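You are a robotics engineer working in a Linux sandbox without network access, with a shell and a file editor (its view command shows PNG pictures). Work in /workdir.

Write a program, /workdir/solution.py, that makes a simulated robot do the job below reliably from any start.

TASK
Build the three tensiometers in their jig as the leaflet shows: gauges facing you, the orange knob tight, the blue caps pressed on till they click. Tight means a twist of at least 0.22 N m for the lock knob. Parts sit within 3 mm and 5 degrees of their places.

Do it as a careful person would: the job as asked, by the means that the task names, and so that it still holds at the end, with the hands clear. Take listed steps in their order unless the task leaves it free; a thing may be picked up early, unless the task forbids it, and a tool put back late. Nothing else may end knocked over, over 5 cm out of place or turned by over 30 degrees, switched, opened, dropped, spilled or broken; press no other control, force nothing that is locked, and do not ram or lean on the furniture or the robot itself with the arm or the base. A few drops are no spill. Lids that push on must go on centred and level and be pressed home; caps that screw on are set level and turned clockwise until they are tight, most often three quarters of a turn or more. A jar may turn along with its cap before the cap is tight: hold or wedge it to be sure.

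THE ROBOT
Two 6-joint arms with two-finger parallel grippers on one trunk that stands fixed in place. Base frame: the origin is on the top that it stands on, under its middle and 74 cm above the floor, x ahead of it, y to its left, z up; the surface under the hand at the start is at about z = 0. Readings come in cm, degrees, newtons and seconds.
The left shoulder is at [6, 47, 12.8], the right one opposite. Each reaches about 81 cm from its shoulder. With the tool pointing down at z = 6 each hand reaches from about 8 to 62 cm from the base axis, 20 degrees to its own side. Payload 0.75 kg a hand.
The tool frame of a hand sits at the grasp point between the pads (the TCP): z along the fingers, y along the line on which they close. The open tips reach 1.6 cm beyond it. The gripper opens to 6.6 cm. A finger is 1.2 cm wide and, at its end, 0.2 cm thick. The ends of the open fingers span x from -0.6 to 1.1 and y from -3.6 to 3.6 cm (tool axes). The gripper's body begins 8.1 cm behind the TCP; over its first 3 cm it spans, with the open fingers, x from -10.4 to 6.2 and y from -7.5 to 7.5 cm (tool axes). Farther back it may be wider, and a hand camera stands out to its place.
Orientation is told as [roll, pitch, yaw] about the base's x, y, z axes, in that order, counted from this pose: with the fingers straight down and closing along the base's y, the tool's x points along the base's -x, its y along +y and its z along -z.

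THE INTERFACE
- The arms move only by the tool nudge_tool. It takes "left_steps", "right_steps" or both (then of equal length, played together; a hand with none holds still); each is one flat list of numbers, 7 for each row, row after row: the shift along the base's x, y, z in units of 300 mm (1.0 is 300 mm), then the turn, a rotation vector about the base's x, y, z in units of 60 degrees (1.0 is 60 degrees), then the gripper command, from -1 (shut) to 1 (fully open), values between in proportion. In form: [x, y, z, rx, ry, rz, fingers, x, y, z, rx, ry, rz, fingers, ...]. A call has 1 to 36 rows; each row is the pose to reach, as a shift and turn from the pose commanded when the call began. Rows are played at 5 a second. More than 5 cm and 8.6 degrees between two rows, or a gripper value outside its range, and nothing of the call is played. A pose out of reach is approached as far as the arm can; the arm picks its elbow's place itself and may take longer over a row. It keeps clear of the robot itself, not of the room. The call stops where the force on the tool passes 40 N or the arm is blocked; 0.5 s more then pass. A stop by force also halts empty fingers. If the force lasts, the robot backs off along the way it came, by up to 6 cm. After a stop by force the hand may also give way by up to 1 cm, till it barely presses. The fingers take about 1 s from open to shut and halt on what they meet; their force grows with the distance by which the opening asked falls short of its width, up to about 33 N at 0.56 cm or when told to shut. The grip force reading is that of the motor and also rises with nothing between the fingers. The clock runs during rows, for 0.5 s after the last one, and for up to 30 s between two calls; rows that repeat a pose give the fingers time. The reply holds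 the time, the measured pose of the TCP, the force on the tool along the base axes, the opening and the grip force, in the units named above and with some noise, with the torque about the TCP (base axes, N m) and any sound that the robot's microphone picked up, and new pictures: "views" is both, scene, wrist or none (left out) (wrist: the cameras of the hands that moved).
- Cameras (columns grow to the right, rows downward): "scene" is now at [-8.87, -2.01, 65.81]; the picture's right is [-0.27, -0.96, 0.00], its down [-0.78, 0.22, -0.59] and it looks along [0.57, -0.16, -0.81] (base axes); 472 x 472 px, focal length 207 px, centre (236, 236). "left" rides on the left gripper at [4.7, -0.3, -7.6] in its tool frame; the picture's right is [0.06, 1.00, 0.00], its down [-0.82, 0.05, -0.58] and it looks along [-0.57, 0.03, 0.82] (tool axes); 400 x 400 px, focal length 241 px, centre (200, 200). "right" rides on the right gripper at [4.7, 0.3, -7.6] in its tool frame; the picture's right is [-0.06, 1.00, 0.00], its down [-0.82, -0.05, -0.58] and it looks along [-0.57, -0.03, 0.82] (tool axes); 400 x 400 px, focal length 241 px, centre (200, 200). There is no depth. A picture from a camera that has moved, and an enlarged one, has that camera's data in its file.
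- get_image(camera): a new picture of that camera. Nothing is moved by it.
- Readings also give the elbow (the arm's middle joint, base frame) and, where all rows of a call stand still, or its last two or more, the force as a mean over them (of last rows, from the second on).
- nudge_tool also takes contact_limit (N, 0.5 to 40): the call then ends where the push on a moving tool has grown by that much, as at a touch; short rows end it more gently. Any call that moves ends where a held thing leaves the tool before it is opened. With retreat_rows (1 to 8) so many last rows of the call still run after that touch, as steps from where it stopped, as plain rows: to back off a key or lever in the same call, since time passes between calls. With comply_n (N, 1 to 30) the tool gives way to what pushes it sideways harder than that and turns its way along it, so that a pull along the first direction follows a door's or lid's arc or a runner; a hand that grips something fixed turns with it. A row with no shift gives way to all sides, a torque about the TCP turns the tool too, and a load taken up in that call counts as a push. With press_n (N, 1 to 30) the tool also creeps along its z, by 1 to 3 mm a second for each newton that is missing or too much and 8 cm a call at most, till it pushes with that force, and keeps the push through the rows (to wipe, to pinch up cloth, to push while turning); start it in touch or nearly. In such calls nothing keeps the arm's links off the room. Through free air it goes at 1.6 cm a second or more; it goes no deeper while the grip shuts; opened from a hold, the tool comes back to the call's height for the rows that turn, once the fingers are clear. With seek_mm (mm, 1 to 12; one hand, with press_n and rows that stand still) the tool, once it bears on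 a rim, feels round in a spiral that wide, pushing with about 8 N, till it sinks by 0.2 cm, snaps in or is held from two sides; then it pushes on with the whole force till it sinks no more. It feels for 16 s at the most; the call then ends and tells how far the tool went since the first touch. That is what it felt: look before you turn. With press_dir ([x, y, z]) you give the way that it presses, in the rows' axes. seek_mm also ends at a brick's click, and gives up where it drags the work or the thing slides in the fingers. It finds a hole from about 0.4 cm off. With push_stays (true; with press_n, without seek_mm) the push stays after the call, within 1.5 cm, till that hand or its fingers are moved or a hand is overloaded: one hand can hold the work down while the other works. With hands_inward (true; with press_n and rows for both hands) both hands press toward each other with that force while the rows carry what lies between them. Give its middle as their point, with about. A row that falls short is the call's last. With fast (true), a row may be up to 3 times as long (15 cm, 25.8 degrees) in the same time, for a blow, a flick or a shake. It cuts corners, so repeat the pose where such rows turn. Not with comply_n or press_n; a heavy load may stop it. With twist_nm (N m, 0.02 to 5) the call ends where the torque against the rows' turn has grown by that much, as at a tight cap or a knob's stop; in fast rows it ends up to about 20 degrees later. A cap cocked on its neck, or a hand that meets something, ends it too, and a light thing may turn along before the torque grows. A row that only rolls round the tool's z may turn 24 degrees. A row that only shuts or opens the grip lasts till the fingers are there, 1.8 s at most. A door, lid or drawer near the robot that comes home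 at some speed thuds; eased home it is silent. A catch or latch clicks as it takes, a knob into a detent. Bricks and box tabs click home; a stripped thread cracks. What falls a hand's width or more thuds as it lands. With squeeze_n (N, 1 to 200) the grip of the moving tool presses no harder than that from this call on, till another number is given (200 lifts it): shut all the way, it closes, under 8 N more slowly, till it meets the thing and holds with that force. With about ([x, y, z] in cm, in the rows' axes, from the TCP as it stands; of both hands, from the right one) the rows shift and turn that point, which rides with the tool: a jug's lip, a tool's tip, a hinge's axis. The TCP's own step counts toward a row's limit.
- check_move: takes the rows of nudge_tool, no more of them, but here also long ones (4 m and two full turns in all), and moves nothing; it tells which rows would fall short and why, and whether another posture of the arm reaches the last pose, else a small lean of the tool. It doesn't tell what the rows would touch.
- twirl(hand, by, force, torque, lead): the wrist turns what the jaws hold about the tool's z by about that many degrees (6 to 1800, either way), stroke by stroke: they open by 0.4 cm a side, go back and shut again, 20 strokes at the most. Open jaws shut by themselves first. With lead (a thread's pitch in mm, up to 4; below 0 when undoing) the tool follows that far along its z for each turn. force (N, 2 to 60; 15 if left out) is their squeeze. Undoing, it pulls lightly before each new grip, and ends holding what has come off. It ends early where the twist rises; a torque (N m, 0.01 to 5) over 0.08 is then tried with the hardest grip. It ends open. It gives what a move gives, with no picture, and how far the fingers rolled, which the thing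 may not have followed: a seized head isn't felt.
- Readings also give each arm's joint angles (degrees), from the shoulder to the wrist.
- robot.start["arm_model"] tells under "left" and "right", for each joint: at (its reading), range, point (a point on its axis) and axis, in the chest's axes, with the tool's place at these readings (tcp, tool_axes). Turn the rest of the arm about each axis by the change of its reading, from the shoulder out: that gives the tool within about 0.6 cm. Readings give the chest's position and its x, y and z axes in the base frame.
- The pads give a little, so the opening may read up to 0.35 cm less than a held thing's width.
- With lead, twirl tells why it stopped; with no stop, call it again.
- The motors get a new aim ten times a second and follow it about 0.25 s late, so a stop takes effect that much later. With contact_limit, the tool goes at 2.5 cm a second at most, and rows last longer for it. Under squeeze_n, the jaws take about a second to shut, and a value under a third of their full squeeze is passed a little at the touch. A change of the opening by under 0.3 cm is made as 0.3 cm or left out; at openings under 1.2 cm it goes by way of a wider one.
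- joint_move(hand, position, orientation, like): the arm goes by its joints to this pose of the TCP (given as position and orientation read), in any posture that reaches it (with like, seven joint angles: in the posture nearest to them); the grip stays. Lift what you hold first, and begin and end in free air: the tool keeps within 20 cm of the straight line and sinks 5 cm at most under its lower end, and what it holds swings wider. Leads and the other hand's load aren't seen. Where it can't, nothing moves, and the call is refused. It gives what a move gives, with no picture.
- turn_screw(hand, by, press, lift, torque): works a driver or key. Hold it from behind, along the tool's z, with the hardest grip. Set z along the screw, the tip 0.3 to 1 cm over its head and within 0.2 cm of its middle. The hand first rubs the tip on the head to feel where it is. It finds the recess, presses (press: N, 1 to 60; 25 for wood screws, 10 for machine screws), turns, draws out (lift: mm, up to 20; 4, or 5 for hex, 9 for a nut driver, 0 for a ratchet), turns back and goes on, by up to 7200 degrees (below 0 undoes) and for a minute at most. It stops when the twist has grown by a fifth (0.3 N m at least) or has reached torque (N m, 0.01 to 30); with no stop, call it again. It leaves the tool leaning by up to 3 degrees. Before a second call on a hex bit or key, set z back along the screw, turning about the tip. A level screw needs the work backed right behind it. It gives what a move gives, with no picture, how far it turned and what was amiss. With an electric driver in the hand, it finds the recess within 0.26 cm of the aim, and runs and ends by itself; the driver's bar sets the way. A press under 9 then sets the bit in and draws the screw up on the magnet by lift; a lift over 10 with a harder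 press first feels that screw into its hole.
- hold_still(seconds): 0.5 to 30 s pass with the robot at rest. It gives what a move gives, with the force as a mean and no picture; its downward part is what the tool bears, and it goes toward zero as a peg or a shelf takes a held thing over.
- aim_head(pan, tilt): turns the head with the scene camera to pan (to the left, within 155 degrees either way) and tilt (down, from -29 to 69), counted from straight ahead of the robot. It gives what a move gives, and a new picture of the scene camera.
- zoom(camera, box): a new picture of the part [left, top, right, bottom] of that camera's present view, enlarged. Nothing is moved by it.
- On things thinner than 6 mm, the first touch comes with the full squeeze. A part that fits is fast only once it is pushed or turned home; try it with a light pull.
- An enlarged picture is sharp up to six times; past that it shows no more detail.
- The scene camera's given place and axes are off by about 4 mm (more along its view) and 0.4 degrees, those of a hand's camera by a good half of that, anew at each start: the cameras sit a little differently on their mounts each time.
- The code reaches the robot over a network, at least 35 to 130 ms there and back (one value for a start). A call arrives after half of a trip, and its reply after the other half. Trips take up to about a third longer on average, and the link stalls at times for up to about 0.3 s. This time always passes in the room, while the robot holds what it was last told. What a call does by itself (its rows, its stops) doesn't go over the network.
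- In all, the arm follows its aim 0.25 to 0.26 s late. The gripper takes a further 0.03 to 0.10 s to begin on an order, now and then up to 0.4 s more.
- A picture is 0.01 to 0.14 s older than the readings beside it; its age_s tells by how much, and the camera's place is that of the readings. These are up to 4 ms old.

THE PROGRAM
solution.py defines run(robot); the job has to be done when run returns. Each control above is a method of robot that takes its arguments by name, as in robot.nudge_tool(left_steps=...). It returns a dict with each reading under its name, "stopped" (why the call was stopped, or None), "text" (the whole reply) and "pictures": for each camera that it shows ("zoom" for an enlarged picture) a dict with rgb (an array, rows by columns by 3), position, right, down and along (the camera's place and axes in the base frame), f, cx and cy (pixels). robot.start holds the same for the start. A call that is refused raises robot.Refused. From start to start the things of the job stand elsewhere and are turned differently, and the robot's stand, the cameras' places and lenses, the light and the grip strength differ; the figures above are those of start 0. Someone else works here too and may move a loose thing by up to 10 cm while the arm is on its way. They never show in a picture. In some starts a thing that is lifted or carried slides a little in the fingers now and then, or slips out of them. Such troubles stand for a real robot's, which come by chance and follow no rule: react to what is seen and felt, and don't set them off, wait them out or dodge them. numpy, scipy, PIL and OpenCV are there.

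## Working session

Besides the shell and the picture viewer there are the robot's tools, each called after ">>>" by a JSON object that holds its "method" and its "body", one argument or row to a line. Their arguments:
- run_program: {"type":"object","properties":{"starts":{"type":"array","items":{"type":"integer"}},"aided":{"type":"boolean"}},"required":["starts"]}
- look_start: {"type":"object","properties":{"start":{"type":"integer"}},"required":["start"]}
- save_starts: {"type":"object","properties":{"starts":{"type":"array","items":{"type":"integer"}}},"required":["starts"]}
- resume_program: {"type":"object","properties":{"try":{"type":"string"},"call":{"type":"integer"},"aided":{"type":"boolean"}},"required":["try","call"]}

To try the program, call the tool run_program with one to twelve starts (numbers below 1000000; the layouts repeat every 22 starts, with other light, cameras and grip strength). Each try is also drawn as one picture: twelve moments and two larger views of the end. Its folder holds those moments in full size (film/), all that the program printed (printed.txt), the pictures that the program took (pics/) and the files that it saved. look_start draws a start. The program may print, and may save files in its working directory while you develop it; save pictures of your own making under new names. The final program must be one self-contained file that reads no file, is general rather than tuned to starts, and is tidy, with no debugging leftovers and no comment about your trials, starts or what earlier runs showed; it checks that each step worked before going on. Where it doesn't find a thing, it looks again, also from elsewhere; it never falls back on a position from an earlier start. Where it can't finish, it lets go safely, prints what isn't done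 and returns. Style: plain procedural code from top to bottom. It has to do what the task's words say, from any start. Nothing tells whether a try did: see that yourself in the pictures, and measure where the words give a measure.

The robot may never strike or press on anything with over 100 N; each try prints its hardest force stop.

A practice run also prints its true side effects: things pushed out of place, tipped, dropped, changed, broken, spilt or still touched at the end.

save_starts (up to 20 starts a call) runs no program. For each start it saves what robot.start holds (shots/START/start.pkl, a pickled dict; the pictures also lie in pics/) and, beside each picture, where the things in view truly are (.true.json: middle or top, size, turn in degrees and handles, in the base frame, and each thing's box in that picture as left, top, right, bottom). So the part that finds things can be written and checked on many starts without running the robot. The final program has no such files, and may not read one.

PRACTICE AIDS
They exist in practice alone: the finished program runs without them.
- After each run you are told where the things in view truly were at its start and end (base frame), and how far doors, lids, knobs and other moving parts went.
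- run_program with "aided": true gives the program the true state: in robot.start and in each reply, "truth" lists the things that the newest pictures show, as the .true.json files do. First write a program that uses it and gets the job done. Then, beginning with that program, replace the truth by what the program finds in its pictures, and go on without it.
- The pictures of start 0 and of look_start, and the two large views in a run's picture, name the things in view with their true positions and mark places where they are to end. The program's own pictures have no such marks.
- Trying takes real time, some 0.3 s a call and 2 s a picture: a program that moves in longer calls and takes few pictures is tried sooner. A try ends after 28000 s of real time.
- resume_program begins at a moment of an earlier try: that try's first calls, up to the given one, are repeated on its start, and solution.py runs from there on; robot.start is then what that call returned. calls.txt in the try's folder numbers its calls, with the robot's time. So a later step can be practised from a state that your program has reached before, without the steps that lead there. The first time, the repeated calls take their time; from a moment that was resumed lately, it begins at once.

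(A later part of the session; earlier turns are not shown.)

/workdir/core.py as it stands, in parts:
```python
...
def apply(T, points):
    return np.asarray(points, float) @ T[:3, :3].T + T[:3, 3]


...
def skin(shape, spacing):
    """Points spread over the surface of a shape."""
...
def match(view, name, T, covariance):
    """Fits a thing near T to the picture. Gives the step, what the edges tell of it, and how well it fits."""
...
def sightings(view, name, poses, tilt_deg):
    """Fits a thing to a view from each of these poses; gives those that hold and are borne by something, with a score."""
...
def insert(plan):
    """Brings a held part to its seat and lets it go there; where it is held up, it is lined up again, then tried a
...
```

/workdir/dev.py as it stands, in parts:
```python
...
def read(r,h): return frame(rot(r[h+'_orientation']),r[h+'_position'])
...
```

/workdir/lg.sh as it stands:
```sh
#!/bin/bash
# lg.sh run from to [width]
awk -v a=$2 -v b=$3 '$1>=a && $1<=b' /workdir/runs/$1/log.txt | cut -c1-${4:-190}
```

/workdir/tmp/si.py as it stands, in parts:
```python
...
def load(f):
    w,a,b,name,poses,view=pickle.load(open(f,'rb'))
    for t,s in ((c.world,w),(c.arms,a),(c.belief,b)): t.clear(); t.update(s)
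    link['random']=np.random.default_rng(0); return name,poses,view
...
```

```bash
cd /workdir && ./lg.sh 043_start91 540 650 170 | grep -v "  move\|text: *$" | head -90
```

```text
540 look scene jig + 0.78,0.98 d0.02 | head 1 + 0.87,0.95 d0.07 
540 CHECK ['right', 'head 1'] True
540 FIT head 1 True [-0.17  0.01  0.03 -0.44 -3.44  0.42] t 1017.90
540 STRAIGHTEN ['head 1'] True
540 CHECKPOINT head 2 540
540 PLAN head 2 right at [ 37.31 -48.65   1.62] tilt 0 (head -12 lean 15 z 6.0) (head 0 lean 15 z 20.9) spin 0 w 3.00
541 fingers right 4.80 4.77 0.00
542 travel right True t 1027.10 q [ -2.   0. 118.  -3.  47.   7.] miss [0.2  0.02 0.37]
543 look right gauge board + 0.97,0.88 d0.08 | head 2 + 0.78,0.89 d0.13 
545 look right gauge board + 0.95,0.88 d0.07 | head 2 + 0.78,0.90 d0.01 
549 fingers right 0 2.88 33.20
549 TAKE ['head 2'] True
550 LIFT ['head 2'] True
551 look scene jig + 0.80,0.98 d0.05 | green shaft + 0.91,0.88 d0.04 
552 STOPPED stopped in row 7 (right hand): the held thing left the tool; the commanded pose is now the measured one
552   text: stopped in row 7 (right hand): the held thing left the tool; the commanded pose is now the measured one
552 travel right False t 1039.00 q [ 12.  -2. 103.  -5.  65.  19.] miss [  8.14 -22.18  -7.18]
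552 INSERT ['head 2'] False
553 fingers right 0 0.00 22.50
553 LAY_DOWN ['head 2'] None
554 travel right True t 1042.40 q [  0. -18.  95.   0.  93.  -4.] miss [-0.07  0.18 -0.24]
557 SIGHT scene camera head 2 360 1.41 [ 50.7 -45.8   1.6] t95 y-154; 1.39 [ 50.8 -46.    1.9] t103 y-118; 1.24 [ 51.9 -43.7   1.2] t84 y-162;
557 SIGHT scene camera head 2 180 1.34 [ 50.9 -45.8   2.1] t101 y-117; 1.28 [ 49.6 -45.6   1.8] t90 y-175; 1.27 [ 49.5 -45.4   1.8] t88 y-174;
558 fingers right 6.60 6.59 0.00
559 travel right True t 1065.10 q [ 4. 15. 96.  0. 54. -4.] miss [-0.2  -0.36  0.02]
559 TAKE_VANTAGE ['right'] True
560 SIGHT right camera head 2 181 1.67 [ 50.4 -45.7   1.8] t91 y-167; 1.40 [ 50.3 -45.7   1.9] t89 y-167; 1.37 [ 50.3 -45.7   1.9] t89 y-167;
560 ADOPT head 2 True [ 50.38 -45.73   1.78] tilt 91 yaw -167 fit 0.74 col 1.00
560 FIND_AGAIN ['head 2'] True
560 LOCATE ['head 2'] True
560 PLAN head 2 none
561 travel right True t 1074.00 q [  0. -18.  95.   0.  93.  -4.] miss [-0.03  0.23  0.03]
564 LOCATE ['head 2'] True
564 PLAN head 2 none
567 SIGHT scene camera head 2 360 1.44 [ 50.9 -45.9   1.9] t101 y-127; 1.39 [ 50.9 -45.9   1.8] t99 y-123; 1.35 [ 50.2 -45.7   1.8] t93 y-170;
567 SIGHT scene camera head 2 180 1.55 [ 50.7 -46.    1.8] t100 y-132; 1.47 [ 50.6 -45.8   1.8] t96 y-141; 1.33 [ 49.4 -45.4   1.9] t88 y-173;
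568 fingers right 6.60 6.59 0.10
569 travel right True t 1100.10 q [ 5. 15. 96. -0. 54. -4.] miss [ 0.04 -0.07  0.19]
569 TAKE_VANTAGE ['right'] True
570 SIGHT right camera head 2 181 1.90 [ 50.4 -45.6   1.7] t89 y-168; 1.78 [ 50.3 -45.6   1.9] t89 y-160; 1.51 [ 50.3 -45.6   1.9] t89 y-167;
570 ADOPT head 2 True [ 50.41 -45.62   1.72] tilt 89 yaw -168 fit 0.76 col 0.99
570 FIND_AGAIN ['head 2'] True
570 LOCATE ['head 2'] True
570 PLAN head 2 none
571 travel right True t 1109.00 q [ -1. -18.  95.   1.  93.  -5.] miss [-0.19 -0.27 -0.01]
574 LOCATE ['head 2'] True
574 PLAN head 2 none
577 LOCATE ['head 2'] True
577 PLAN head 2 none
580 SIGHT scene camera head 2 360 1.40 [ 50.8 -45.8   1.7] t95 y-146; 1.24 [ 49.4 -45.4   1.9] t87 y-173; 1.22 [ 48.5 -40.9   1.9] t93 y-168;
580 SIGHT scene camera head 2 180 1.30 [ 49.4 -45.5   1.7] t88 y-175; 1.22 [ 48.3 -40.9   2. ] t96 y-162; 1.16 [ 50.6 -45.8   1.6] t92 y-161;
581 fingers right 6.60 6.59 0.10
582 travel right True t 1136.90 q [ 5. 15. 96.  0. 54. -3.] miss [0.11 0.2  0.01]
582 TAKE_VANTAGE ['right'] True
583 SIGHT right camera head 2 181 1.93 [ 50.4 -45.7   1.9] t90 y-167; 1.88 [ 50.4 -45.6   1.8] t89 y-168; 1.71 [ 50.3 -45.7   1.9] t90 y-169;
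583 ADOPT head 2 True [ 50.36 -45.65   1.88] tilt 90 yaw -167 fit 0.83 col 1.00
583 FIND_AGAIN ['head 2'] True
583 LOCATE ['head 2'] True
583 PLAN head 2 right at [ 50.36 -45.65   1.88] tilt 90 (head 97 lean 45 z 2.2) (head -165 lean 45 z 20.8) spin -30 w 3.00
584 fingers right 4.80 4.81 0.10
585 travel right True t 1149.40 q [ 26.  37.  87. -48.  71. -56.] miss [ 0.14  0.12 -0.12]
586 look right head 2 + 0.64,0.87 d0.30 
588 look right head 2 NO 0.17,0.88 d0.04 
588 TAKE ['head 2'] False
589 travel right True t 1157.30 q [ -1. -18.  95.   1.  93.  -5.] miss [ 0.06 -0.1  -0.11]
592 LOCATE ['head 2'] True
592 PLAN head 2 right at [ 50.35 -45.74   1.68] tilt 90 (head 100 lean 30 z 2.2) (head -165 lean 60 z 20.7) spin -60 w 3.00
593 fingers right 4.80 4.81 0.10
594 travel right True t 1166.60 q [ 20.  33.  87. -34.  63. -69.] miss [0.08 0.07 0.01]
595 look right head 2 + 0.30,0.75 d0.51 
597 look right head 2 + 0.27,0.73 d0.04 
598 TAKE ['head 2'] False
598 FIT head 2 False [ 20.02 -25.92 -14.84 -47.15 -86.8  -74.26] t 1170.00
598 CHECKPOINT head 2 598
598 PLAN head 2 right at [ 50.25 -45.23   1.68] tilt 90 (head 99 lean 45 z 2.0) (head -165 lean 45 z 20.8) spin -30 w 3.00
599 fingers right 4.80 4.83 0.90
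600 travel right True t 1176.30 q [ 26.  38.  87. -46.  71. -57.] miss [-0.26  0.08 -0.82]
601 look right head 2 + 0.66,1.00 d1.56 
603 look right head 2 NO 0.21,0.80 d0.07 
603 TAKE ['head 2'] False
604 travel right True t 1184.00 q [ -1. -19.  97.   1.  92.  -5.] miss [-0.17  0.01 -0.42]
607 LOCATE ['head 2'] True
607 PLAN head 2 right at [ 48.81 -45.78   1.66] tilt 90 (head 95 lean 45 z 2.0) (head -165 lean 45 z 20.8) spin -30 w 3.00
608 fingers right 4.80 4.81 0.00
609 travel right True t 1192.60 q [ 26.  37.  88. -45.  73. -55.] miss [-0.04 -0.09  0.01]
610 look right head 2 + 0.70,1.00 d1.04 
612 look right head 2 NO 0.18,0.81 d0.03 
612 TAKE ['head 2'] False
613 travel right True t 1199.80 q [ -0. -18.  95.   0.  93.  -4.] miss [ 0.08 -0.02  0.07]
616 SIGHT scene camera head 2 360 1.87 [ 46.8 -47.2   1.3] t92 y-174; 1.62 [ 46.6 -47.    1.6] t91 y-174; 1.38 [ 46.8 -47.2   1.2] t92 y5;
```

```bash
cd /workdir && ./lg.sh 043_start91 616 660 170 | grep -v "text: *$" | head -70; cat ov.py; python3 ov.py 043_start91 3 520 586 588 595 597 601 603
```

```text
616 SIGHT scene camera head 2 360 1.87 [ 46.8 -47.2   1.3] t92 y-174; 1.62 [ 46.6 -47.    1.6] t91 y-174; 1.38 [ 46.8 -47.2   1.2] t92 y5;
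616 SIGHT scene camera head 2 192 1.98 [ 46.9 -47.3   1.2] t92 y-174; 1.58 [ 46.6 -47.    1.6] t92 y-174; 1.40 [ 46.9 -47.6   1.2] t98 y-180;
617 fingers right 6.60 6.59 0.10
618 travel right True t 1223.80 q [  3.  12. 103.   1.  50.  -5.] miss [ 0.26 -0.2  -0.17]
618 TAKE_VANTAGE ['right'] True
619 SIGHT right camera head 2 181 1.61 [ 46.6 -46.9   1.7] t88 y-172; 1.56 [ 46.5 -46.9   1.7] t89 y-173; 1.48 [ 46.5 -47.    1.8] t90 y-175;
619 ADOPT head 2 True [ 46.57 -46.92   1.67] tilt 88 yaw -172 fit 0.74 col 1.00
619 FIND_AGAIN ['head 2'] True
619 LOCATE ['head 2'] True
619 PLAN head 2 right at [ 46.57 -46.92   1.67] tilt 88 (head 89 lean 34 z 2.5) (head -90 lean 57 z 20.2) spin 30 w 5.00
620 fingers right 6.60 6.59 0.00
621 travel right True t 1238.50 q [ 21.  25. 100. -42.  56. -52.] miss [-0.07  0.14  0.07]
622 look right head 2 + 0.67,1.00 d0.12 
623   move r  miss [-0.09  0.21 -0.05] 0.4deg push None F [0.2, -0.7, 2.8]  gap 6.59
624 look right head 2 + 0.69,1.00 d0.07 
625   move r  miss [0.05 0.05 0.15] 0.2deg push None F [-4.7, -0.7, 1.9]  gap 6.59
626   move r  miss [0.19 0.13 0.08] 0.4deg push None F [3.5, 2.7, 5.5]  gap 6.57
627   move r  miss [0.18 0.1  0.07] 0.5deg push None F [4.7, 4.0, 8.6]  gap 6.55
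628   move r  miss [0.07 0.01 0.06] 0.2deg push None F [4.6, 2.3, 5.7]  gap 6.55
629 fingers right 0 4.87 32.40
629 TAKE ['head 2'] True
630   move r  miss [-0.51 -0.25 -0.46] 1.1deg push 0.00 F [-1.3, 1.1, -3.8] h -12.05 gap 4.87
630 LIFT ['head 2'] True
631 look scene jig + 0.79,0.98 d0.06 | green shaft + 0.94,0.88 d0.03 
633 travel right True t 1257.70 q [ 71.  28.  71. -45. 116. 119.] miss [-0.29 -0.24 -0.31]
634 look right jig ? | green shaft + 0.84,1.00 d0.08 | head 2 + 0.65,1.00 d0.23 
635 look scene jig + 0.77,0.97 d0.06 | green shaft + 0.92,1.00 d0.01 | head 2 ? 
636   move r  miss [-0.09  0.23 -0.04] 0.8deg push None F [0.1, -1.3, 0.6] h 2.46 gap 4.87
637 look right jig ? | green shaft + 0.86,1.00 d0.03 | head 2 + 0.67,1.00 d0.01 
638   move r  miss [0.01 0.02 0.13] 0.8deg push None F [0.4, 1.4, 1.5] h 2.03 gap 4.87
638 LINE_UP ['head 2'] True
639   move r  miss [-0.08 -0.06 -0.16] 0.2deg push 0.00 F [-0.9, -0.9, -0.5] h 1.52 gap 4.87
640   move r  miss [-0.03  0.07  0.02] 0.3deg push 0.00 F [0.1, 0.7, 2.2] h 1.20 gap 4.87
641   move r  miss [-0.03  0.02 -0.02] 0.4deg push 0.00 F [0.3, 1.1, 1.5] h 0.83 gap 4.87
642   move r  miss [-0.01  0.02 -0.01] 0.4deg push 0.00 F [-0.2, 1.4, 2.5] h 0.22 gap 4.87
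643   move r  miss [-0.01  0.01  0.05] 0.5deg push 0.00 F [1.3, 1.6, 3.3] h -0.09 gap 4.87
644 LOWER ['head 2'] -0.09
645 fingers right 6.60 6.57 0.10
646   move r  miss [-0.01 -0.03  0.02] 0.4deg push None F [0.3, -1.0, -4.4]  gap 6.57
646 INSERT ['head 2'] True
647 look right jig ? | head 2 + 0.69,1.00 d0.36 
648 look scene jig + 0.77,0.98 d0.07 | head 2 ? 
648 CHECK ['right', 'head 2'] True
648 FIT head 2 True [-0.22 -0.13  0.11 -0.45 -5.09 29.18] t 1273.00
649 fingers right 4.80 4.79 0.00
650 travel right True t 1281.90 q [ 55.   1.  89. -10.  73.  23.] miss [-0.03  0.24  0.21]
651 look right jig + 0.66,1.00 d0.03 | bar + 0.73,0.67 d0.02 | knob + 0.61,1.00 d0.01 | head 0 + 0.84,0.97 d0.05 | head 1 + 0.82,0.87 d0.04 | head 2 + 0.76,0.92 d0.04 
652   move r  miss [ 0.02  0.01 -0.01] 0.1deg push None F [3.9, 4.5, 2.2]  gap 4.79
653 look right jig + 0.70,1.00 d0.02 | head 2 + 0.77,0.87 d0.02 
654   move r  miss [ 0.11  0.07 -0.14] 0.2deg push None F [-0.3, 1.4, 3.1]  gap 4.79
655   move r  miss [-0.03 -0.07 -0.12] 0.2deg push None F [1.0, 0.9, -2.4]  gap 4.79
656 fingers right 0 2.88 32.50
656 TAKE ['head 2'] True
657 look right head 2 + 0.73,0.90 d0.08 
658   move r  miss [-0.01 -0.04 -0.03] 0.4deg push 0.00 F [-2.6, -4.4, -0.1] h 0.01 gap 2.88
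659 fingers right 4.80 4.77 0.00
660   move r  miss [-0.15 -0.15 -0.11] 0.2deg push None F [-0.6, -0.3, -3.7]  gap 4.77
import sys,glob,cv2,numpy as np
from PIL import Image
d=sys.argv[1]; cols=int(sys.argv[2]); size=int(sys.argv[3]); ims=[]
for n in sys.argv[4:]:
    for f in sorted(glob.glob(f'/workdir/runs/{d}/ov_{int(n):04d}_*.jpg')):
        im=cv2.resize(cv2.imread(f),(size,size),interpolation=cv2.INTER_AREA); cv2.putText(im,f.split('ov_')[1][:-4],(4,16),0,.5,(0,255,255),1); ims.append(im)
while len(ims)%cols: ims.append(0*ims[0])
cv2.imwrite('/workdir/tmp/a.png',np.vstack([np.hstack(ims[i:i+cols]) for i in range(0,len(ims),cols)]))
```

View /workdir/tmp/a.png

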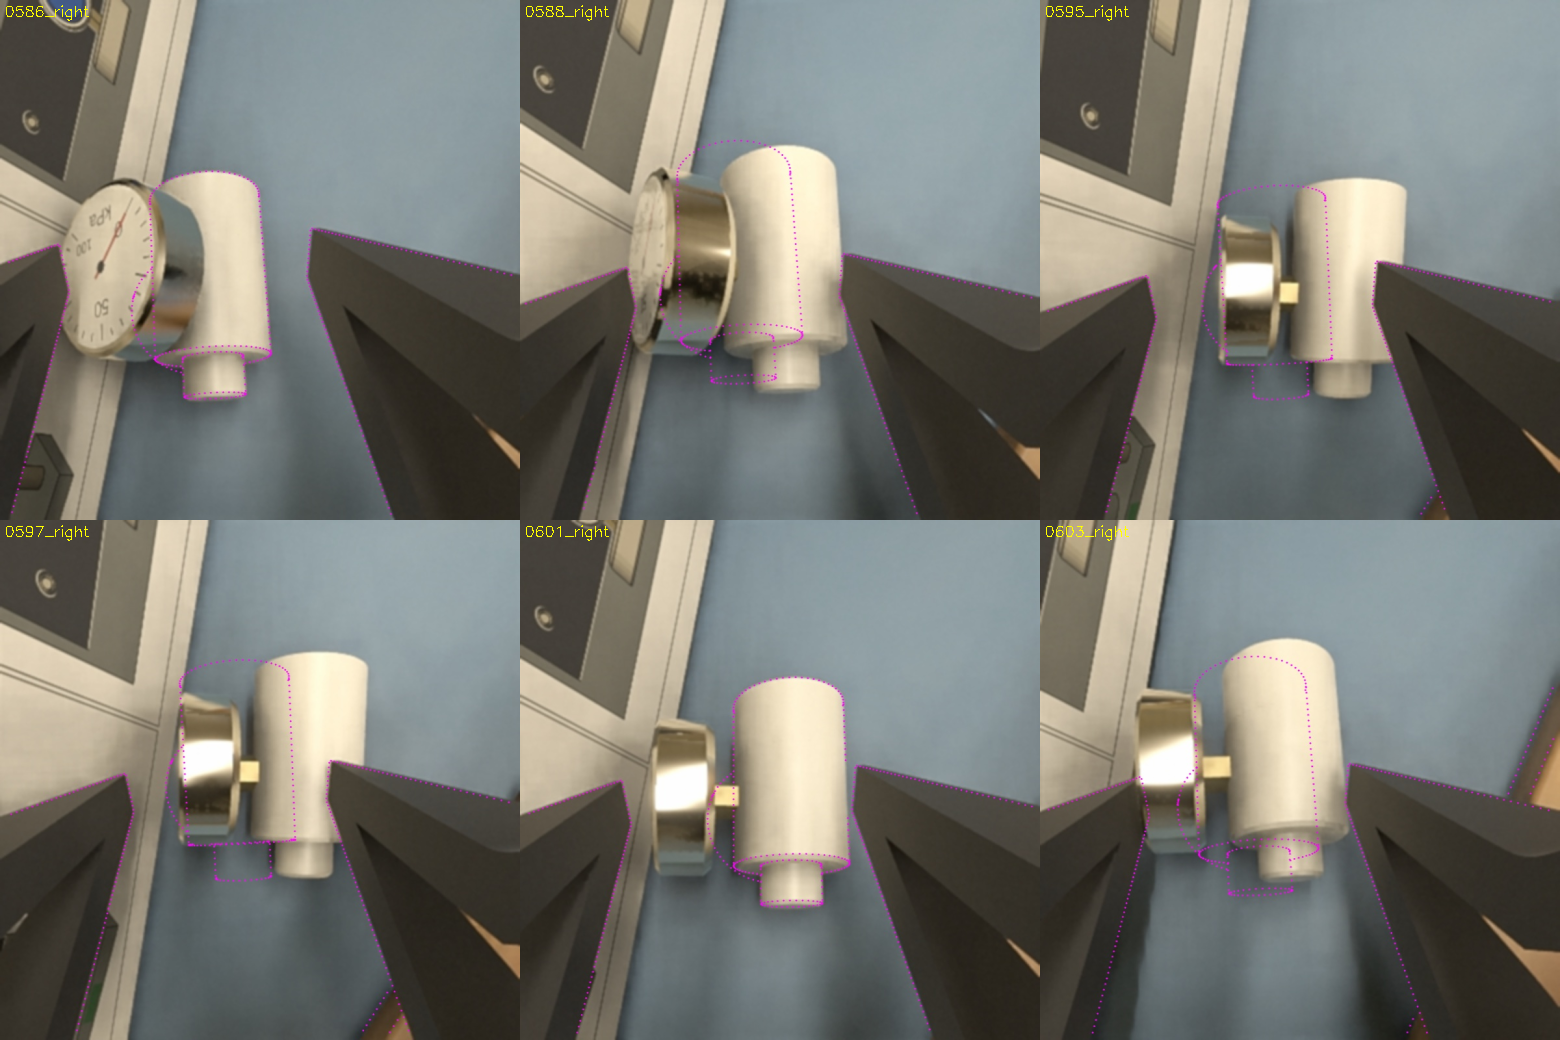

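```bash
cd /workdir && ls runs/043_start91/si_* | head -30; cat > tmp/t91.py <<'E'
import sys; sys.path.insert(0,'/workdir')
import pickle, glob, numpy as np, dbg, core as c
for f in sys.argv[1:]:
    w,a,b,name,poses,view=pickle.load(open(f,'rb'))
    for t,s in ((c.world,w),(c.arms,a),(c.belief,b)): t.clear(); t.update(s)
    c.link['random']=np.random.default_rng(0)
    found=c.sightings(view,name,poses,10)
    print(f,len(poses),len(found))
    for sc,T,_ in sorted(found,key=lambda o:-o[0])[:7]:
        print('  %.2f'%sc,T[:3,3],'axis',T[:3,2],'dial',-T[:3,0],'low %.2f'%c.apply(T,c.skin(c.world[name]['shape'],1))[:,2].min())
E
OMP_NUM_THREADS=1 python3 tmp/t91.py runs/043_start91/si_0560* runs/043_start91/si_0583* runs/043_start91/si_0619*
```

```text
runs/043_start91/si_0557_645.pkl
runs/043_start91/si_0557_646.pkl
runs/043_start91/si_0560_650.pkl
runs/043_start91/si_0567_658.pkl
runs/043_start91/si_0567_659.pkl
runs/043_start91/si_0570_663.pkl
runs/043_start91/si_0580_673.pkl
runs/043_start91/si_0580_674.pkl
runs/043_start91/si_0583_678.pkl
runs/043_start91/si_0616_718.pkl
runs/043_start91/si_0616_719.pkl
runs/043_start91/si_0619_723.pkl
runs/043_start91/si_0560_650.pkl 181 4
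  1.63 [ 50.38 -45.73   1.77] axis [-0.21  0.98 -0.01] dial [0.59 0.14 0.8 ] low 0.24
  1.48 [ 50.32 -45.69   1.91] axis [-0.23  0.97  0.02] dial [0.97 0.23 0.11] low 0.35
  1.39 [ 50.32 -45.71   1.94] axis [-0.22  0.97  0.  ] dial [ 0.3   0.07 -0.95] low -1.91
  1.10 [ 49.27 -41.38   2.06] axis [ 0.23 -0.97 -0.03] dial [-0.05  0.02 -1.  ] low -1.57
runs/043_start91/si_0583_678.pkl 181 8
  1.63 [ 50.39 -45.67   1.8 ] axis [-0.22  0.98 -0.02] dial [0.58 0.14 0.8 ] low 0.26
  1.53 [ 50.35 -45.66   1.87] axis [-0.22  0.97  0.01] dial [0.97 0.22 0.09] low 0.22
  1.52 [ 49.32 -41.35   1.94] axis [ 0.22 -0.97 -0.  ] dial [ 0.14  0.03 -0.99] low -1.75
  1.46 [ 50.35 -45.65   1.89] axis [-0.23  0.97  0.  ] dial [ 0.14  0.04 -0.99] low -1.78
  1.42 [ 50.34 -45.66   1.89] axis [-0.22  0.97 -0.  ] dial [0.97 0.22 0.13] low 0.32
  1.27 [ 49.35 -41.34   1.92] axis [ 0.22 -0.97 -0.01] dial [ 0.97  0.22 -0.1 ] low -0.29
  1.26 [ 49.34 -41.35   1.93] axis [ 0.23 -0.97 -0.  ] dial [ 0.97  0.23 -0.1 ] low -0.27
runs/043_start91/si_0619_723.pkl 181 6
  1.60 [ 46.55 -46.93   1.72] axis [-0.14  0.99  0.02] dial [0.95 0.13 0.28] low 0.22
  1.54 [ 46.57 -46.94   1.66] axis [-0.13  0.99  0.02] dial [0.96 0.13 0.25] low 0.17
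  1.51 [ 46.57 -46.91   1.67] axis [-0.15  0.99  0.04] dial [0.96 0.13 0.26] low 0.17
  1.29 [ 46.49 -46.96   1.83] axis [-0.12  0.99 -0.01] dial [ 0.02 -0.01 -1.  ] low -1.69
  1.04 [ 46.51 -46.89   1.78] axis [-0.15  0.99  0.05] dial [ 0.02  0.05 -1.  ] low -1.64
  0.88 [ 45.92 -42.56   1.85] axis [ 0.13 -0.99 -0.  ] dial [-0.  0. -1.] low -1.61
```

```bash
cd /workdir && ./lg.sh 043_start96 222 350 150 | grep -v "text: *$" | awk '/  move/ && /push None/ {next} {print}' | awk '{if ($2=="move") {n++; if (n%3) next}; print}' | head -100
```

```text
222 look scene jig + 0.85,0.98 d0.05 | green shaft + 0.80,1.00 d0.02 | red shaft + 0.94,1.00 d0.06 | yellow shaft + 0.99,0.64 d0.02 
223 travel right True t 349.40 q [ 36.  11.  79.  -4.  89. -54.] miss [ 0.01 -0.06 -0.19]
224 look right bar + 0.69,0.82 d0.21 
225 look scene jig + 0.81,0.97 d0.01 | green shaft + 0.93,1.00 d0.06 | red shaft + 0.90,1.00 d0.05 | yellow shaft + 0.94,1.00 d0.02 | bar + 0.62,0.80 
227 look right bar + 0.68,0.82 d0.02 
230 LINE_UP ['bar'] True
233   move r  miss [0.04 0.01 0.14] 0.3deg push 2.50 F [1.4, 0.0, 4.3] h 7.46 gap 3.94
236   move r  miss [-0.    0.02  0.2 ] 0.2deg push 2.50 F [1.3, 1.2, 4.0] h 7.10 gap 3.94
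239   move r  miss [ 0.08 -0.01  0.28] 0.4deg push 1.17 F [-0.8, 0.7, 3.8] h 6.71 gap 3.94
242   move r  miss [0.05 0.08 0.15] 0.4deg push 0.06 F [1.6, 2.3, 4.3] h 6.09 gap 3.94
245   move r  miss [0.08 0.15 0.35] 0.7deg push 0.00 F [0.1, 1.2, 7.0] h 5.74 gap 3.94
248   move r  miss [0.05 0.09 0.35] 0.6deg push 8.00 F [-1.7, 0.9, 10.5] h 5.76 gap 3.94
249 LOWER ['bar'] 5.76
250 LIFT ['bar'] True
251 look right bar + 0.65,0.79 d0.23 
252 look scene jig + 0.81,0.97 d0.00 | green shaft + 0.98,1.00 d0.09 | red shaft + 0.98,1.00 d0.05 | yellow shaft + 0.99,1.00 d0.03 | bar + 0.65,0.82 
255 look right bar + 0.93,0.88 d0.70 
257 LINE_UP ['bar'] True
259   move r  miss [0.06 0.08 0.29] 0.6deg push 0.00 F [1.4, 1.7, 8.0] h 6.10 gap 3.94
262   move r  miss [0.05 0.21 0.34] 0.8deg push 8.00 F [0.1, -0.1, 13.9] h 6.03 gap 3.94
263 LOWER ['bar'] 6.03
264 LIFT ['bar'] True
265 look right bar + 0.94,0.81 d0.00 
266 look scene jig + 0.79,0.97 d0.01 | green shaft + 0.98,1.00 d0.07 | red shaft + 0.99,1.00 d0.02 | yellow shaft + 0.99,1.00 d0.02 | bar + 0.96,0.96 
269 look right bar + 0.93,0.93 d0.14 
271 LINE_UP ['bar'] True
273   move r  miss [-0.01 -0.01 -0.18] 0.4deg push 0.00 F [0.7, 1.4, 2.9] h 5.98 gap 3.94
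276   move r  miss [-0.11  0.08  0.05] 0.4deg push 0.00 F [2.7, -0.1, 2.1] h 4.65 gap 3.94
279   move r  miss [-0.1   0.03 -0.05] 0.5deg push 0.00 F [0.6, -0.4, 4.1] h 3.15 gap 3.94
282   move r  miss [-0.03 -0.07 -0.02] 0.4deg push 0.00 F [0.5, -2.3, 8.2] h 1.90 gap 3.94
285   move r  miss [ 0.16 -0.05  0.36] 1.0deg push 5.83 F [-4.0, -3.4, 16.7] h 1.92 gap 3.94
287 LOWER ['bar'] 1.91
288 LIFT ['bar'] True
289 look right green shaft + 0.77,1.00 d0.12 | bar NO 0.63,0.00 d0.29 
290 look scene jig + 0.79,0.97 d0.01 | green shaft + 0.96,1.00 d0.03 | red shaft + 0.99,1.00 d0.02 | yellow shaft + 0.97,0.92 d0.06 | bar + 0.96,0.92 
294 look right green shaft + 0.80,0.93 d0.04 | yellow shaft + 0.87,0.91 d0.05 | bar + 0.93,0.92 d0.05 
295 LINE_UP ['bar'] True
296   move r  miss [ 0.06 -0.01  0.02] 0.2deg push 0.00 F [0.1, -0.2, 3.0] h 2.30 gap 3.94
299   move r  miss [0.15 0.14 0.34] 0.9deg push 5.83 F [-1.1, -0.6, 10.8] h 2.31 gap 3.94
301 LOWER ['bar'] 2.31
302 LIFT ['bar'] True
303 look right green shaft + 0.81,0.90 d0.02 | yellow shaft + 0.92,1.00 d0.02 | bar + 0.94,0.84 d0.10 
304 look scene jig + 0.79,0.97 d0.02 | green shaft + 0.95,1.00 d0.07 | red shaft + 0.97,1.00 d0.07 | yellow shaft + 0.98,0.93 d0.08 | bar + 0.94,0.94 
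306 look right green shaft + 0.78,0.93 d0.04 | yellow shaft + 0.92,1.00 d0.02 | bar + 0.92,0.93 d0.04 
312 LINE_UP ['bar'] True
313   move r  miss [-0.   -0.04  0.01] 0.2deg push 0.00 F [0.2, -1.1, 0.5] h 2.71 gap 3.94
316   move r  miss [-0.06 -0.02 -0.06] 0.2deg push 0.00 F [0.0, 0.4, 1.4] h 1.41 gap 3.94
319   move r  miss [-0.02  0.    0.18] 0.1deg push 0.00 F [-1.4, -0.4, 6.9] h 0.45 gap 3.94
322   move r  miss [-0.02  0.01  0.34] 0.3deg push 5.83 F [-4.0, -3.1, 13.0] h 0.43 gap 3.94
324 LOWER ['bar'] 0.43
325 LIFT ['bar'] True
326 look right green shaft + 0.53,0.67 d0.08 | bar + 0.88,1.00 d0.03 
327 look scene jig + 0.78,0.97 d0.01 | green shaft + 0.93,1.00 d0.04 | red shaft + 0.98,1.00 d0.05 | yellow shaft + 0.98,1.00 d0.04 | bar + 0.93,0.89 
329 look right green shaft + 0.59,0.67 d0.04 | bar NO 0.87,0.00 d0.11 
333 LINE_UP ['bar'] True
334   move r  miss [ 0.02  0.03 -0.01] 0.3deg push 0.00 F [-1.2, -0.9, 1.7] h 0.75 gap 3.94
337   move r  miss [ 0.02 -0.01  0.21] 0.3deg push 0.00 F [-1.2, -2.4, 5.5] h 0.28 gap 3.94
340   move r  miss [ 0.04 -0.03  0.2 ] 0.3deg push 2.50 F [-2.0, -4.6, 6.5] h 0.06 gap 3.94
341 LOWER ['bar'] 0.06
343 fingers right 5.80 5.85 0.10
344 INSERT ['bar'] True
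345 look right jig ? | bar + 0.96,0.68 d0.94 
346 look scene jig + 0.80,0.97 d0.01 | bar + 0.91,0.89 d0.06 
346 CHECK ['right', 'bar'] False
347 travel right True t 492.90 q [  1. -18.  95.  -4.  92.   1.] miss [-0.    0.1   0.15]
350 LOCATE ['bar'] True
350 PLAN bar right at [ 35.34 -26.69  11.46] tilt 4 (head 89 lean 6 z 13.5) (head -90 lean 9 z 12.5) spin 0 w 4.00
```

```bash
cd /workdir && ./lg.sh 043_start96 205 222 170 | grep -v "text: *$" | head -30; ./lg.sh 043_start96 340 405 150 | grep -v "text: *$\|  move" | head -40; python3 ov.py 043_start96 3 520 224 225 255 329 345 346
```

```text
205   move r  miss [ 0.06 -0.02  0.06] 0.1deg push 0.50 F [0.8, -0.8, 2.6] h 0.30 gap 2.04
206   move r  miss [0.17 0.04 0.19] 0.3deg push 0.00 F [-0.8, -0.4, 5.0] h 0.05 gap 2.04
207 LOWER ['green shaft'] 0.05
208   move r  miss [ 0.14 -0.01  0.04] 0.5deg push 0.00 F [4.8, 1.6, -0.9] h 0.08 gap 2.04
209 fingers right 4.00 4.05 0.00
210   move r  miss [-0.03  0.15  0.01] 0.5deg push None F [-0.6, 0.1, -3.2]  gap 4.05
210 INSERT ['green shaft'] True
211 look right jig + 0.77,0.72 d0.02 | green shaft + 0.86,1.00 d0.15 
212 look scene jig + 0.79,0.97 d0.02 | green shaft + 0.96,1.00 d0.02 
212 CHECK ['right', 'green shaft'] True
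212 FIT green shaft True [ 0.01 -0.04  0.   -0.19 -0.4   3.67] t 328.50
212 CHECKPOINT bar 212
212 PLAN bar right at [ 22.65 -27.35  -0.01] tilt 0 (head 90 lean 0 z 2.0) (head 90 lean -0 z 12.6) spin 0 w 4.00
213 fingers right 5.80 5.85 0.00
214 travel right True t 338.20 q [ 52.   4. 123.  -4.  51. -39.] miss [-0.02  0.06  0.05]
215 look right bar + 0.44,0.96 d1.64 
216   move r  miss [ 0.04 -0.1   0.02] 0.2deg push None F [-3.8, -2.7, 0.0]  gap 5.85
217 look right bar + 0.69,0.90 d0.06 
218   move r  miss [ 0.1  -0.01  0.05] 0.3deg push None F [0.4, -0.6, 2.3]  gap 5.85
219   move r  miss [ 0.06 -0.04  0.01] 0.3deg push None F [0.5, -0.9, 2.7]  gap 5.85
220 fingers right 0 3.94 33.10
220 TAKE ['bar'] True
221   move r  miss [-0.16 -0.18 -0.12] 0.6deg push 0.00 F [0.6, 0.1, -5.7] h -8.17 gap 3.94
221 LIFT ['bar'] True
222 look scene jig + 0.85,0.98 d0.05 | green shaft + 0.80,1.00 d0.02 | red shaft + 0.94,1.00 d0.06 | yellow shaft + 0.99,0.64 d0.02 
341 LOWER ['bar'] 0.06
343 fingers right 5.80 5.85 0.10
344 INSERT ['bar'] True
345 look right jig ? | bar + 0.96,0.68 d0.94 
346 look scene jig + 0.80,0.97 d0.01 | bar + 0.91,0.89 d0.06 
346 CHECK ['right', 'bar'] False
347 travel right True t 492.90 q [  1. -18.  95.  -4.  92.   1.] miss [-0.    0.1   0.15]
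350 LOCATE ['bar'] True
350 PLAN bar right at [ 35.34 -26.69  11.46] tilt 4 (head 89 lean 6 z 13.5) (head -90 lean 9 z 12.5) spin 0 w 4.00
351 fingers right 5.80 5.85 0.20
352 travel right True t 499.80 q [ 38.  16.  86.  -7.  82. -51.] miss [ 0.   -0.01  0.16]
353 look right jig + 0.91,0.91 d0.07 | bar + 0.95,0.70 d0.04 | red shaft + 0.91,1.00 d0.10 | yellow shaft + 0.98,1.00 d0.07 
355 look right jig + 0.91,1.00 d0.05 | bar + 0.95,0.65 d0.02 
357 fingers right 0 3.94 33.80
357 TAKE ['bar'] True
358 LIFT ['bar'] True
359 look scene jig + 0.80,0.97 d0.02 | green shaft + 0.95,1.00 d0.05 | red shaft + 0.96,1.00 d0.08 | yellow shaft + 0.99,1.00 d0.05 
360 travel right True t 514.70 q [ 31.   7.  85.   4.  83. 119.] miss [ 0.04  0.03 -0.05]
361 look right bar + 0.95,0.85 d0.07 
362 look scene jig + 0.80,0.97 d0.02 | green shaft + 0.91,1.00 d0.08 | red shaft + 0.95,1.00 d0.05 | yellow shaft + 0.94,1.00 d0.01 | bar + 0.90,0.97 
366 look right bar + 0.96,0.82 d0.02 
369 LINE_UP ['bar'] True
396 LOWER ['bar'] 0.04
398 fingers right 5.80 5.85 0.10
399 INSERT ['bar'] True
400 look right jig + 0.97,0.91 d0.03 | bar + 0.94,0.86 d0.12 
401 look scene jig + 0.80,0.97 d0.00 | bar + 0.91,0.87 d0.03 
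401 CHECK ['right', 'bar'] True
401 FIT bar True [ 0.09  0.05 -0.01 -0.12  0.03  0.02] t 562.20
401 CHECKPOINT knob 401
402   text: every row is in reach
402 PLAN knob right at [ 16.98 -52.84  -0.  ] tilt 0 (head -30 lean 15 z 2.3) (head -30 lean 15 z 14.0) spin 0 w 2.90
403 fingers right 4.70 4.73 0.00
404 travel right True t 574.30 q [-28.  -9. 137.  -3.  66.   2.] miss [ 0.02 -0.04  0.09]
405 look right knob + 0.47,1.00 d0.07 
```

View /workdir/tmp/a.png

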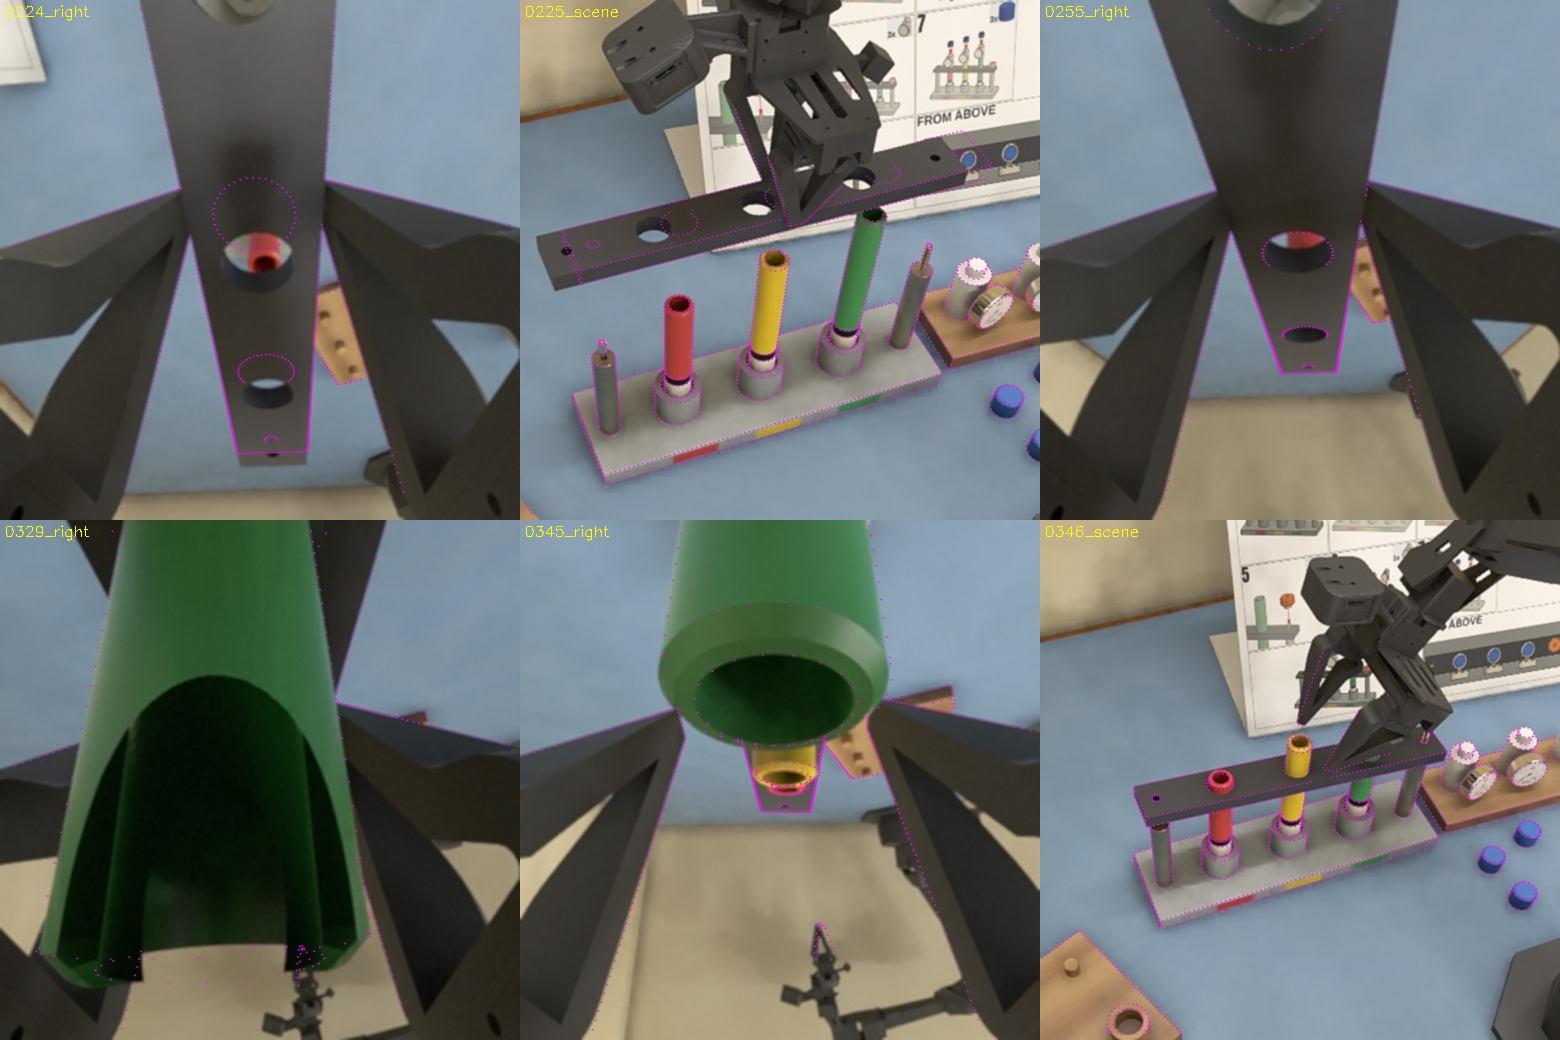

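```bash
cd /workdir && cat > tmp/firstlook.py <<'E'
import re,glob,collections,numpy as np
D=collections.defaultdict(list)
for f in sorted(glob.glob('/workdir/runs/04[0-9]_start*/log.txt')):
    L=open(f).read().split('\n'); st=None
    for l in L:
        m=re.match(r'(\d+) PLAN (.*?) (left|right) at',l)
        if m: st=[m.group(2),[],m.group(1)]; continue
        if st and ' look ' in l:
            items=re.findall(r'(?:\| |left |right )([a-z]+ ?[a-z0-9]*) (\+|NO) ([\d.]+),([\d.]+) d([\d.]+)',l)
            st[1].append(items)
        if st and ' TAKE [' in l:
            name=st[0]; k=name.split()[-1] if 'shaft' in name else name.split()[0]
            row=[]
            for items in st[1]:
                own=[i for i in items if i[0].strip()==name]
                row.append((items[0][0][:7] if items else '',float(items[0][2]) if items else 0,float(items[0][4]) if items else 0,float(own[0][2]) if own else 0,own[0][1] if own else '?'))
            D[k].append((f.split('/')[-2],st[2],l.split()[-1],row)); st=None
for k,v in D.items():
    ok=[r for r in v if r[2]=='True' and len(r[3])==2]
    a=np.array([[r[3][0][1],r[3][0][2],r[3][0][3],r[3][1][3]] for r in ok])
    print(k,len(v),len(ok),'root fit',np.percentile(a[:,0],[0,5,50]).round(2),'d',np.percentile(a[:,1],[50,90,97,100]).round(2),'own1',np.percentile(a[:,2],[0,5,50]).round(2),'own2',np.percentile(a[:,3],[0,5,50]).round(2))
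    for r in v:
        if r[2]!='True' or r[3] and r[3][0][2]>.9: print('    ',r)
E
python3 tmp/firstlook.py | cut -c1-190
```

```text
shaft 110 110 root fit [0.79 0.81 0.93] d [0.12 0.26 0.43 0.67] own1 [0.76 0.81 0.9 ] own2 [0.75 0.81 0.87]
tip 121 109 root fit [0.69 0.78 0.84] d [0.14 0.33 0.62 1.  ] own1 [0.71 0.77 0.82] own2 [0.72 0.76 0.82]
     ('041_start45', '127', 'False', [('tip 2', 0.82, 0.27, 0.82, '+'), ('tip 2', 0.83, 0.09, 0.83, 'NO')])
     ('041_start45', '136', 'False', [('tip 2', 0.78, 0.08, 0.78, 'NO')])
     ('041_start45', '146', 'False', [('tip 2', 0.78, 0.2, 0.78, 'NO')])
     ('041_start45', '153', 'False', [('tip 2', 0.76, 0.4, 0.76, 'NO')])
     ('041_start45', '160', 'False', [('tip 2', 0.77, 0.37, 0.77, 'NO')])
     ('041_start45', '170', 'False', [('tip 2', 0.78, 0.26, 0.78, 'NO')])
     ('041_start45', '177', 'False', [('tip 2', 0.7, 0.41, 0.7, 'NO')])
     ('041_start45', '180', 'False', [('tip 2', 0.76, 0.43, 0.76, 'NO')])
     ('041_start45', '187', 'False', [('tip 2', 0.77, 0.53, 0.77, 'NO')])
     ('041_start45', '210', 'False', [('tip 2', 0.75, 0.27, 0.75, 'NO')])
     ('041_start45', '217', 'False', [('tip 2', 0.78, 0.31, 0.78, 'NO')])
     ('041_start45', '224', 'False', [('tip 2', 0.82, 0.33, 0.82, 'NO')])
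     ('042_start81', '96', 'True', [('shaft b', 0.86, 1.0, 0.8, '+'), ('shaft b', 0.84, 0.04, 0.8, '+')])
bar 37 35 root fit [0.44 0.88 0.96] d [0.11 0.27 0.76 1.64] own1 [0.44 0.88 0.96] own2 [0.69 0.87 0.97]
     ('042_start80', '282', 'False', [('bar', 0.97, 0.15, 0.97, '+'), ('bar', 0.98, 0.01, 0.98, '+')])
     ('042_start87', '231', 'False', [('bar', 0.17, 1.15, 0.17, 'NO')])
     ('043_start96', '212', 'True', [('bar', 0.44, 1.64, 0.44, '+'), ('bar', 0.69, 0.06, 0.69, '+')])
knob 37 34 root fit [0.4  0.45 0.52] d [0.27 0.45 0.49 0.63] own1 [0.4  0.45 0.52] own2 [0.44 0.47 0.57]
     ('042_start66', '288', 'False', [('knob', 0.0, 0.0, 0.0, 'NO')])
     ('043_start85', '301', 'False', [('knob', 0.0, 0.0, 0.0, 'NO')])
     ('043_start93', '289', 'False', [('knob', 0.0, 0.0, 0.0, 'NO')])
head 107 103 root fit [0.66 0.77 0.96] d [0.11 0.21 0.24 0.28] own1 [0.56 0.67 0.78] own2 [0.55 0.67 0.75]
     ('043_start91', '583', 'False', [('head 2', 0.64, 0.3, 0.64, '+'), ('head 2', 0.17, 0.04, 0.17, 'NO')])
     ('043_start91', '592', 'False', [('head 2', 0.3, 0.51, 0.3, '+'), ('head 2', 0.27, 0.04, 0.27, '+')])
     ('043_start91', '598', 'False', [('head 2', 0.66, 1.56, 0.66, '+'), ('head 2', 0.21, 0.07, 0.21, 'NO')])
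     ('043_start91', '607', 'False', [('head 2', 0.7, 1.04, 0.7, '+'), ('head 2', 0.18, 0.03, 0.18, 'NO')])
cap 103 97 root fit [0.55 0.58 0.72] d [0.07 0.17 0.23 0.36] own1 [0.42 0.58 0.72] own2 [0.37 0.59 0.73]
     ('041_start49', '519', 'False', [('cap 0', 0.77, 0.06, 0.77, '+'), ('cap 0', 0.76, 0.02, 0.76, '+')])
     ('041_start49', '599', 'False', [('cap 2', 0.81, 0.03, 0.81, '+'), ('cap 2', 0.78, 0.02, 0.78, '+')])
     ('041_start50', '639', 'False', [('cap 2', 0.01, 0.14, 0.01, 'NO')])
     ('041_start65', '693', 'False', [])
     ('043_start89', '563', 'False', [('cap 0', 0.77, 0.1, 0.77, '+'), ('cap 0', 0.77, 0.02, 0.77, '+')])
     ('043_start95', '599', 'False', [('cap 1', 0.0, 0.0, 0.0, 'NO')])
```

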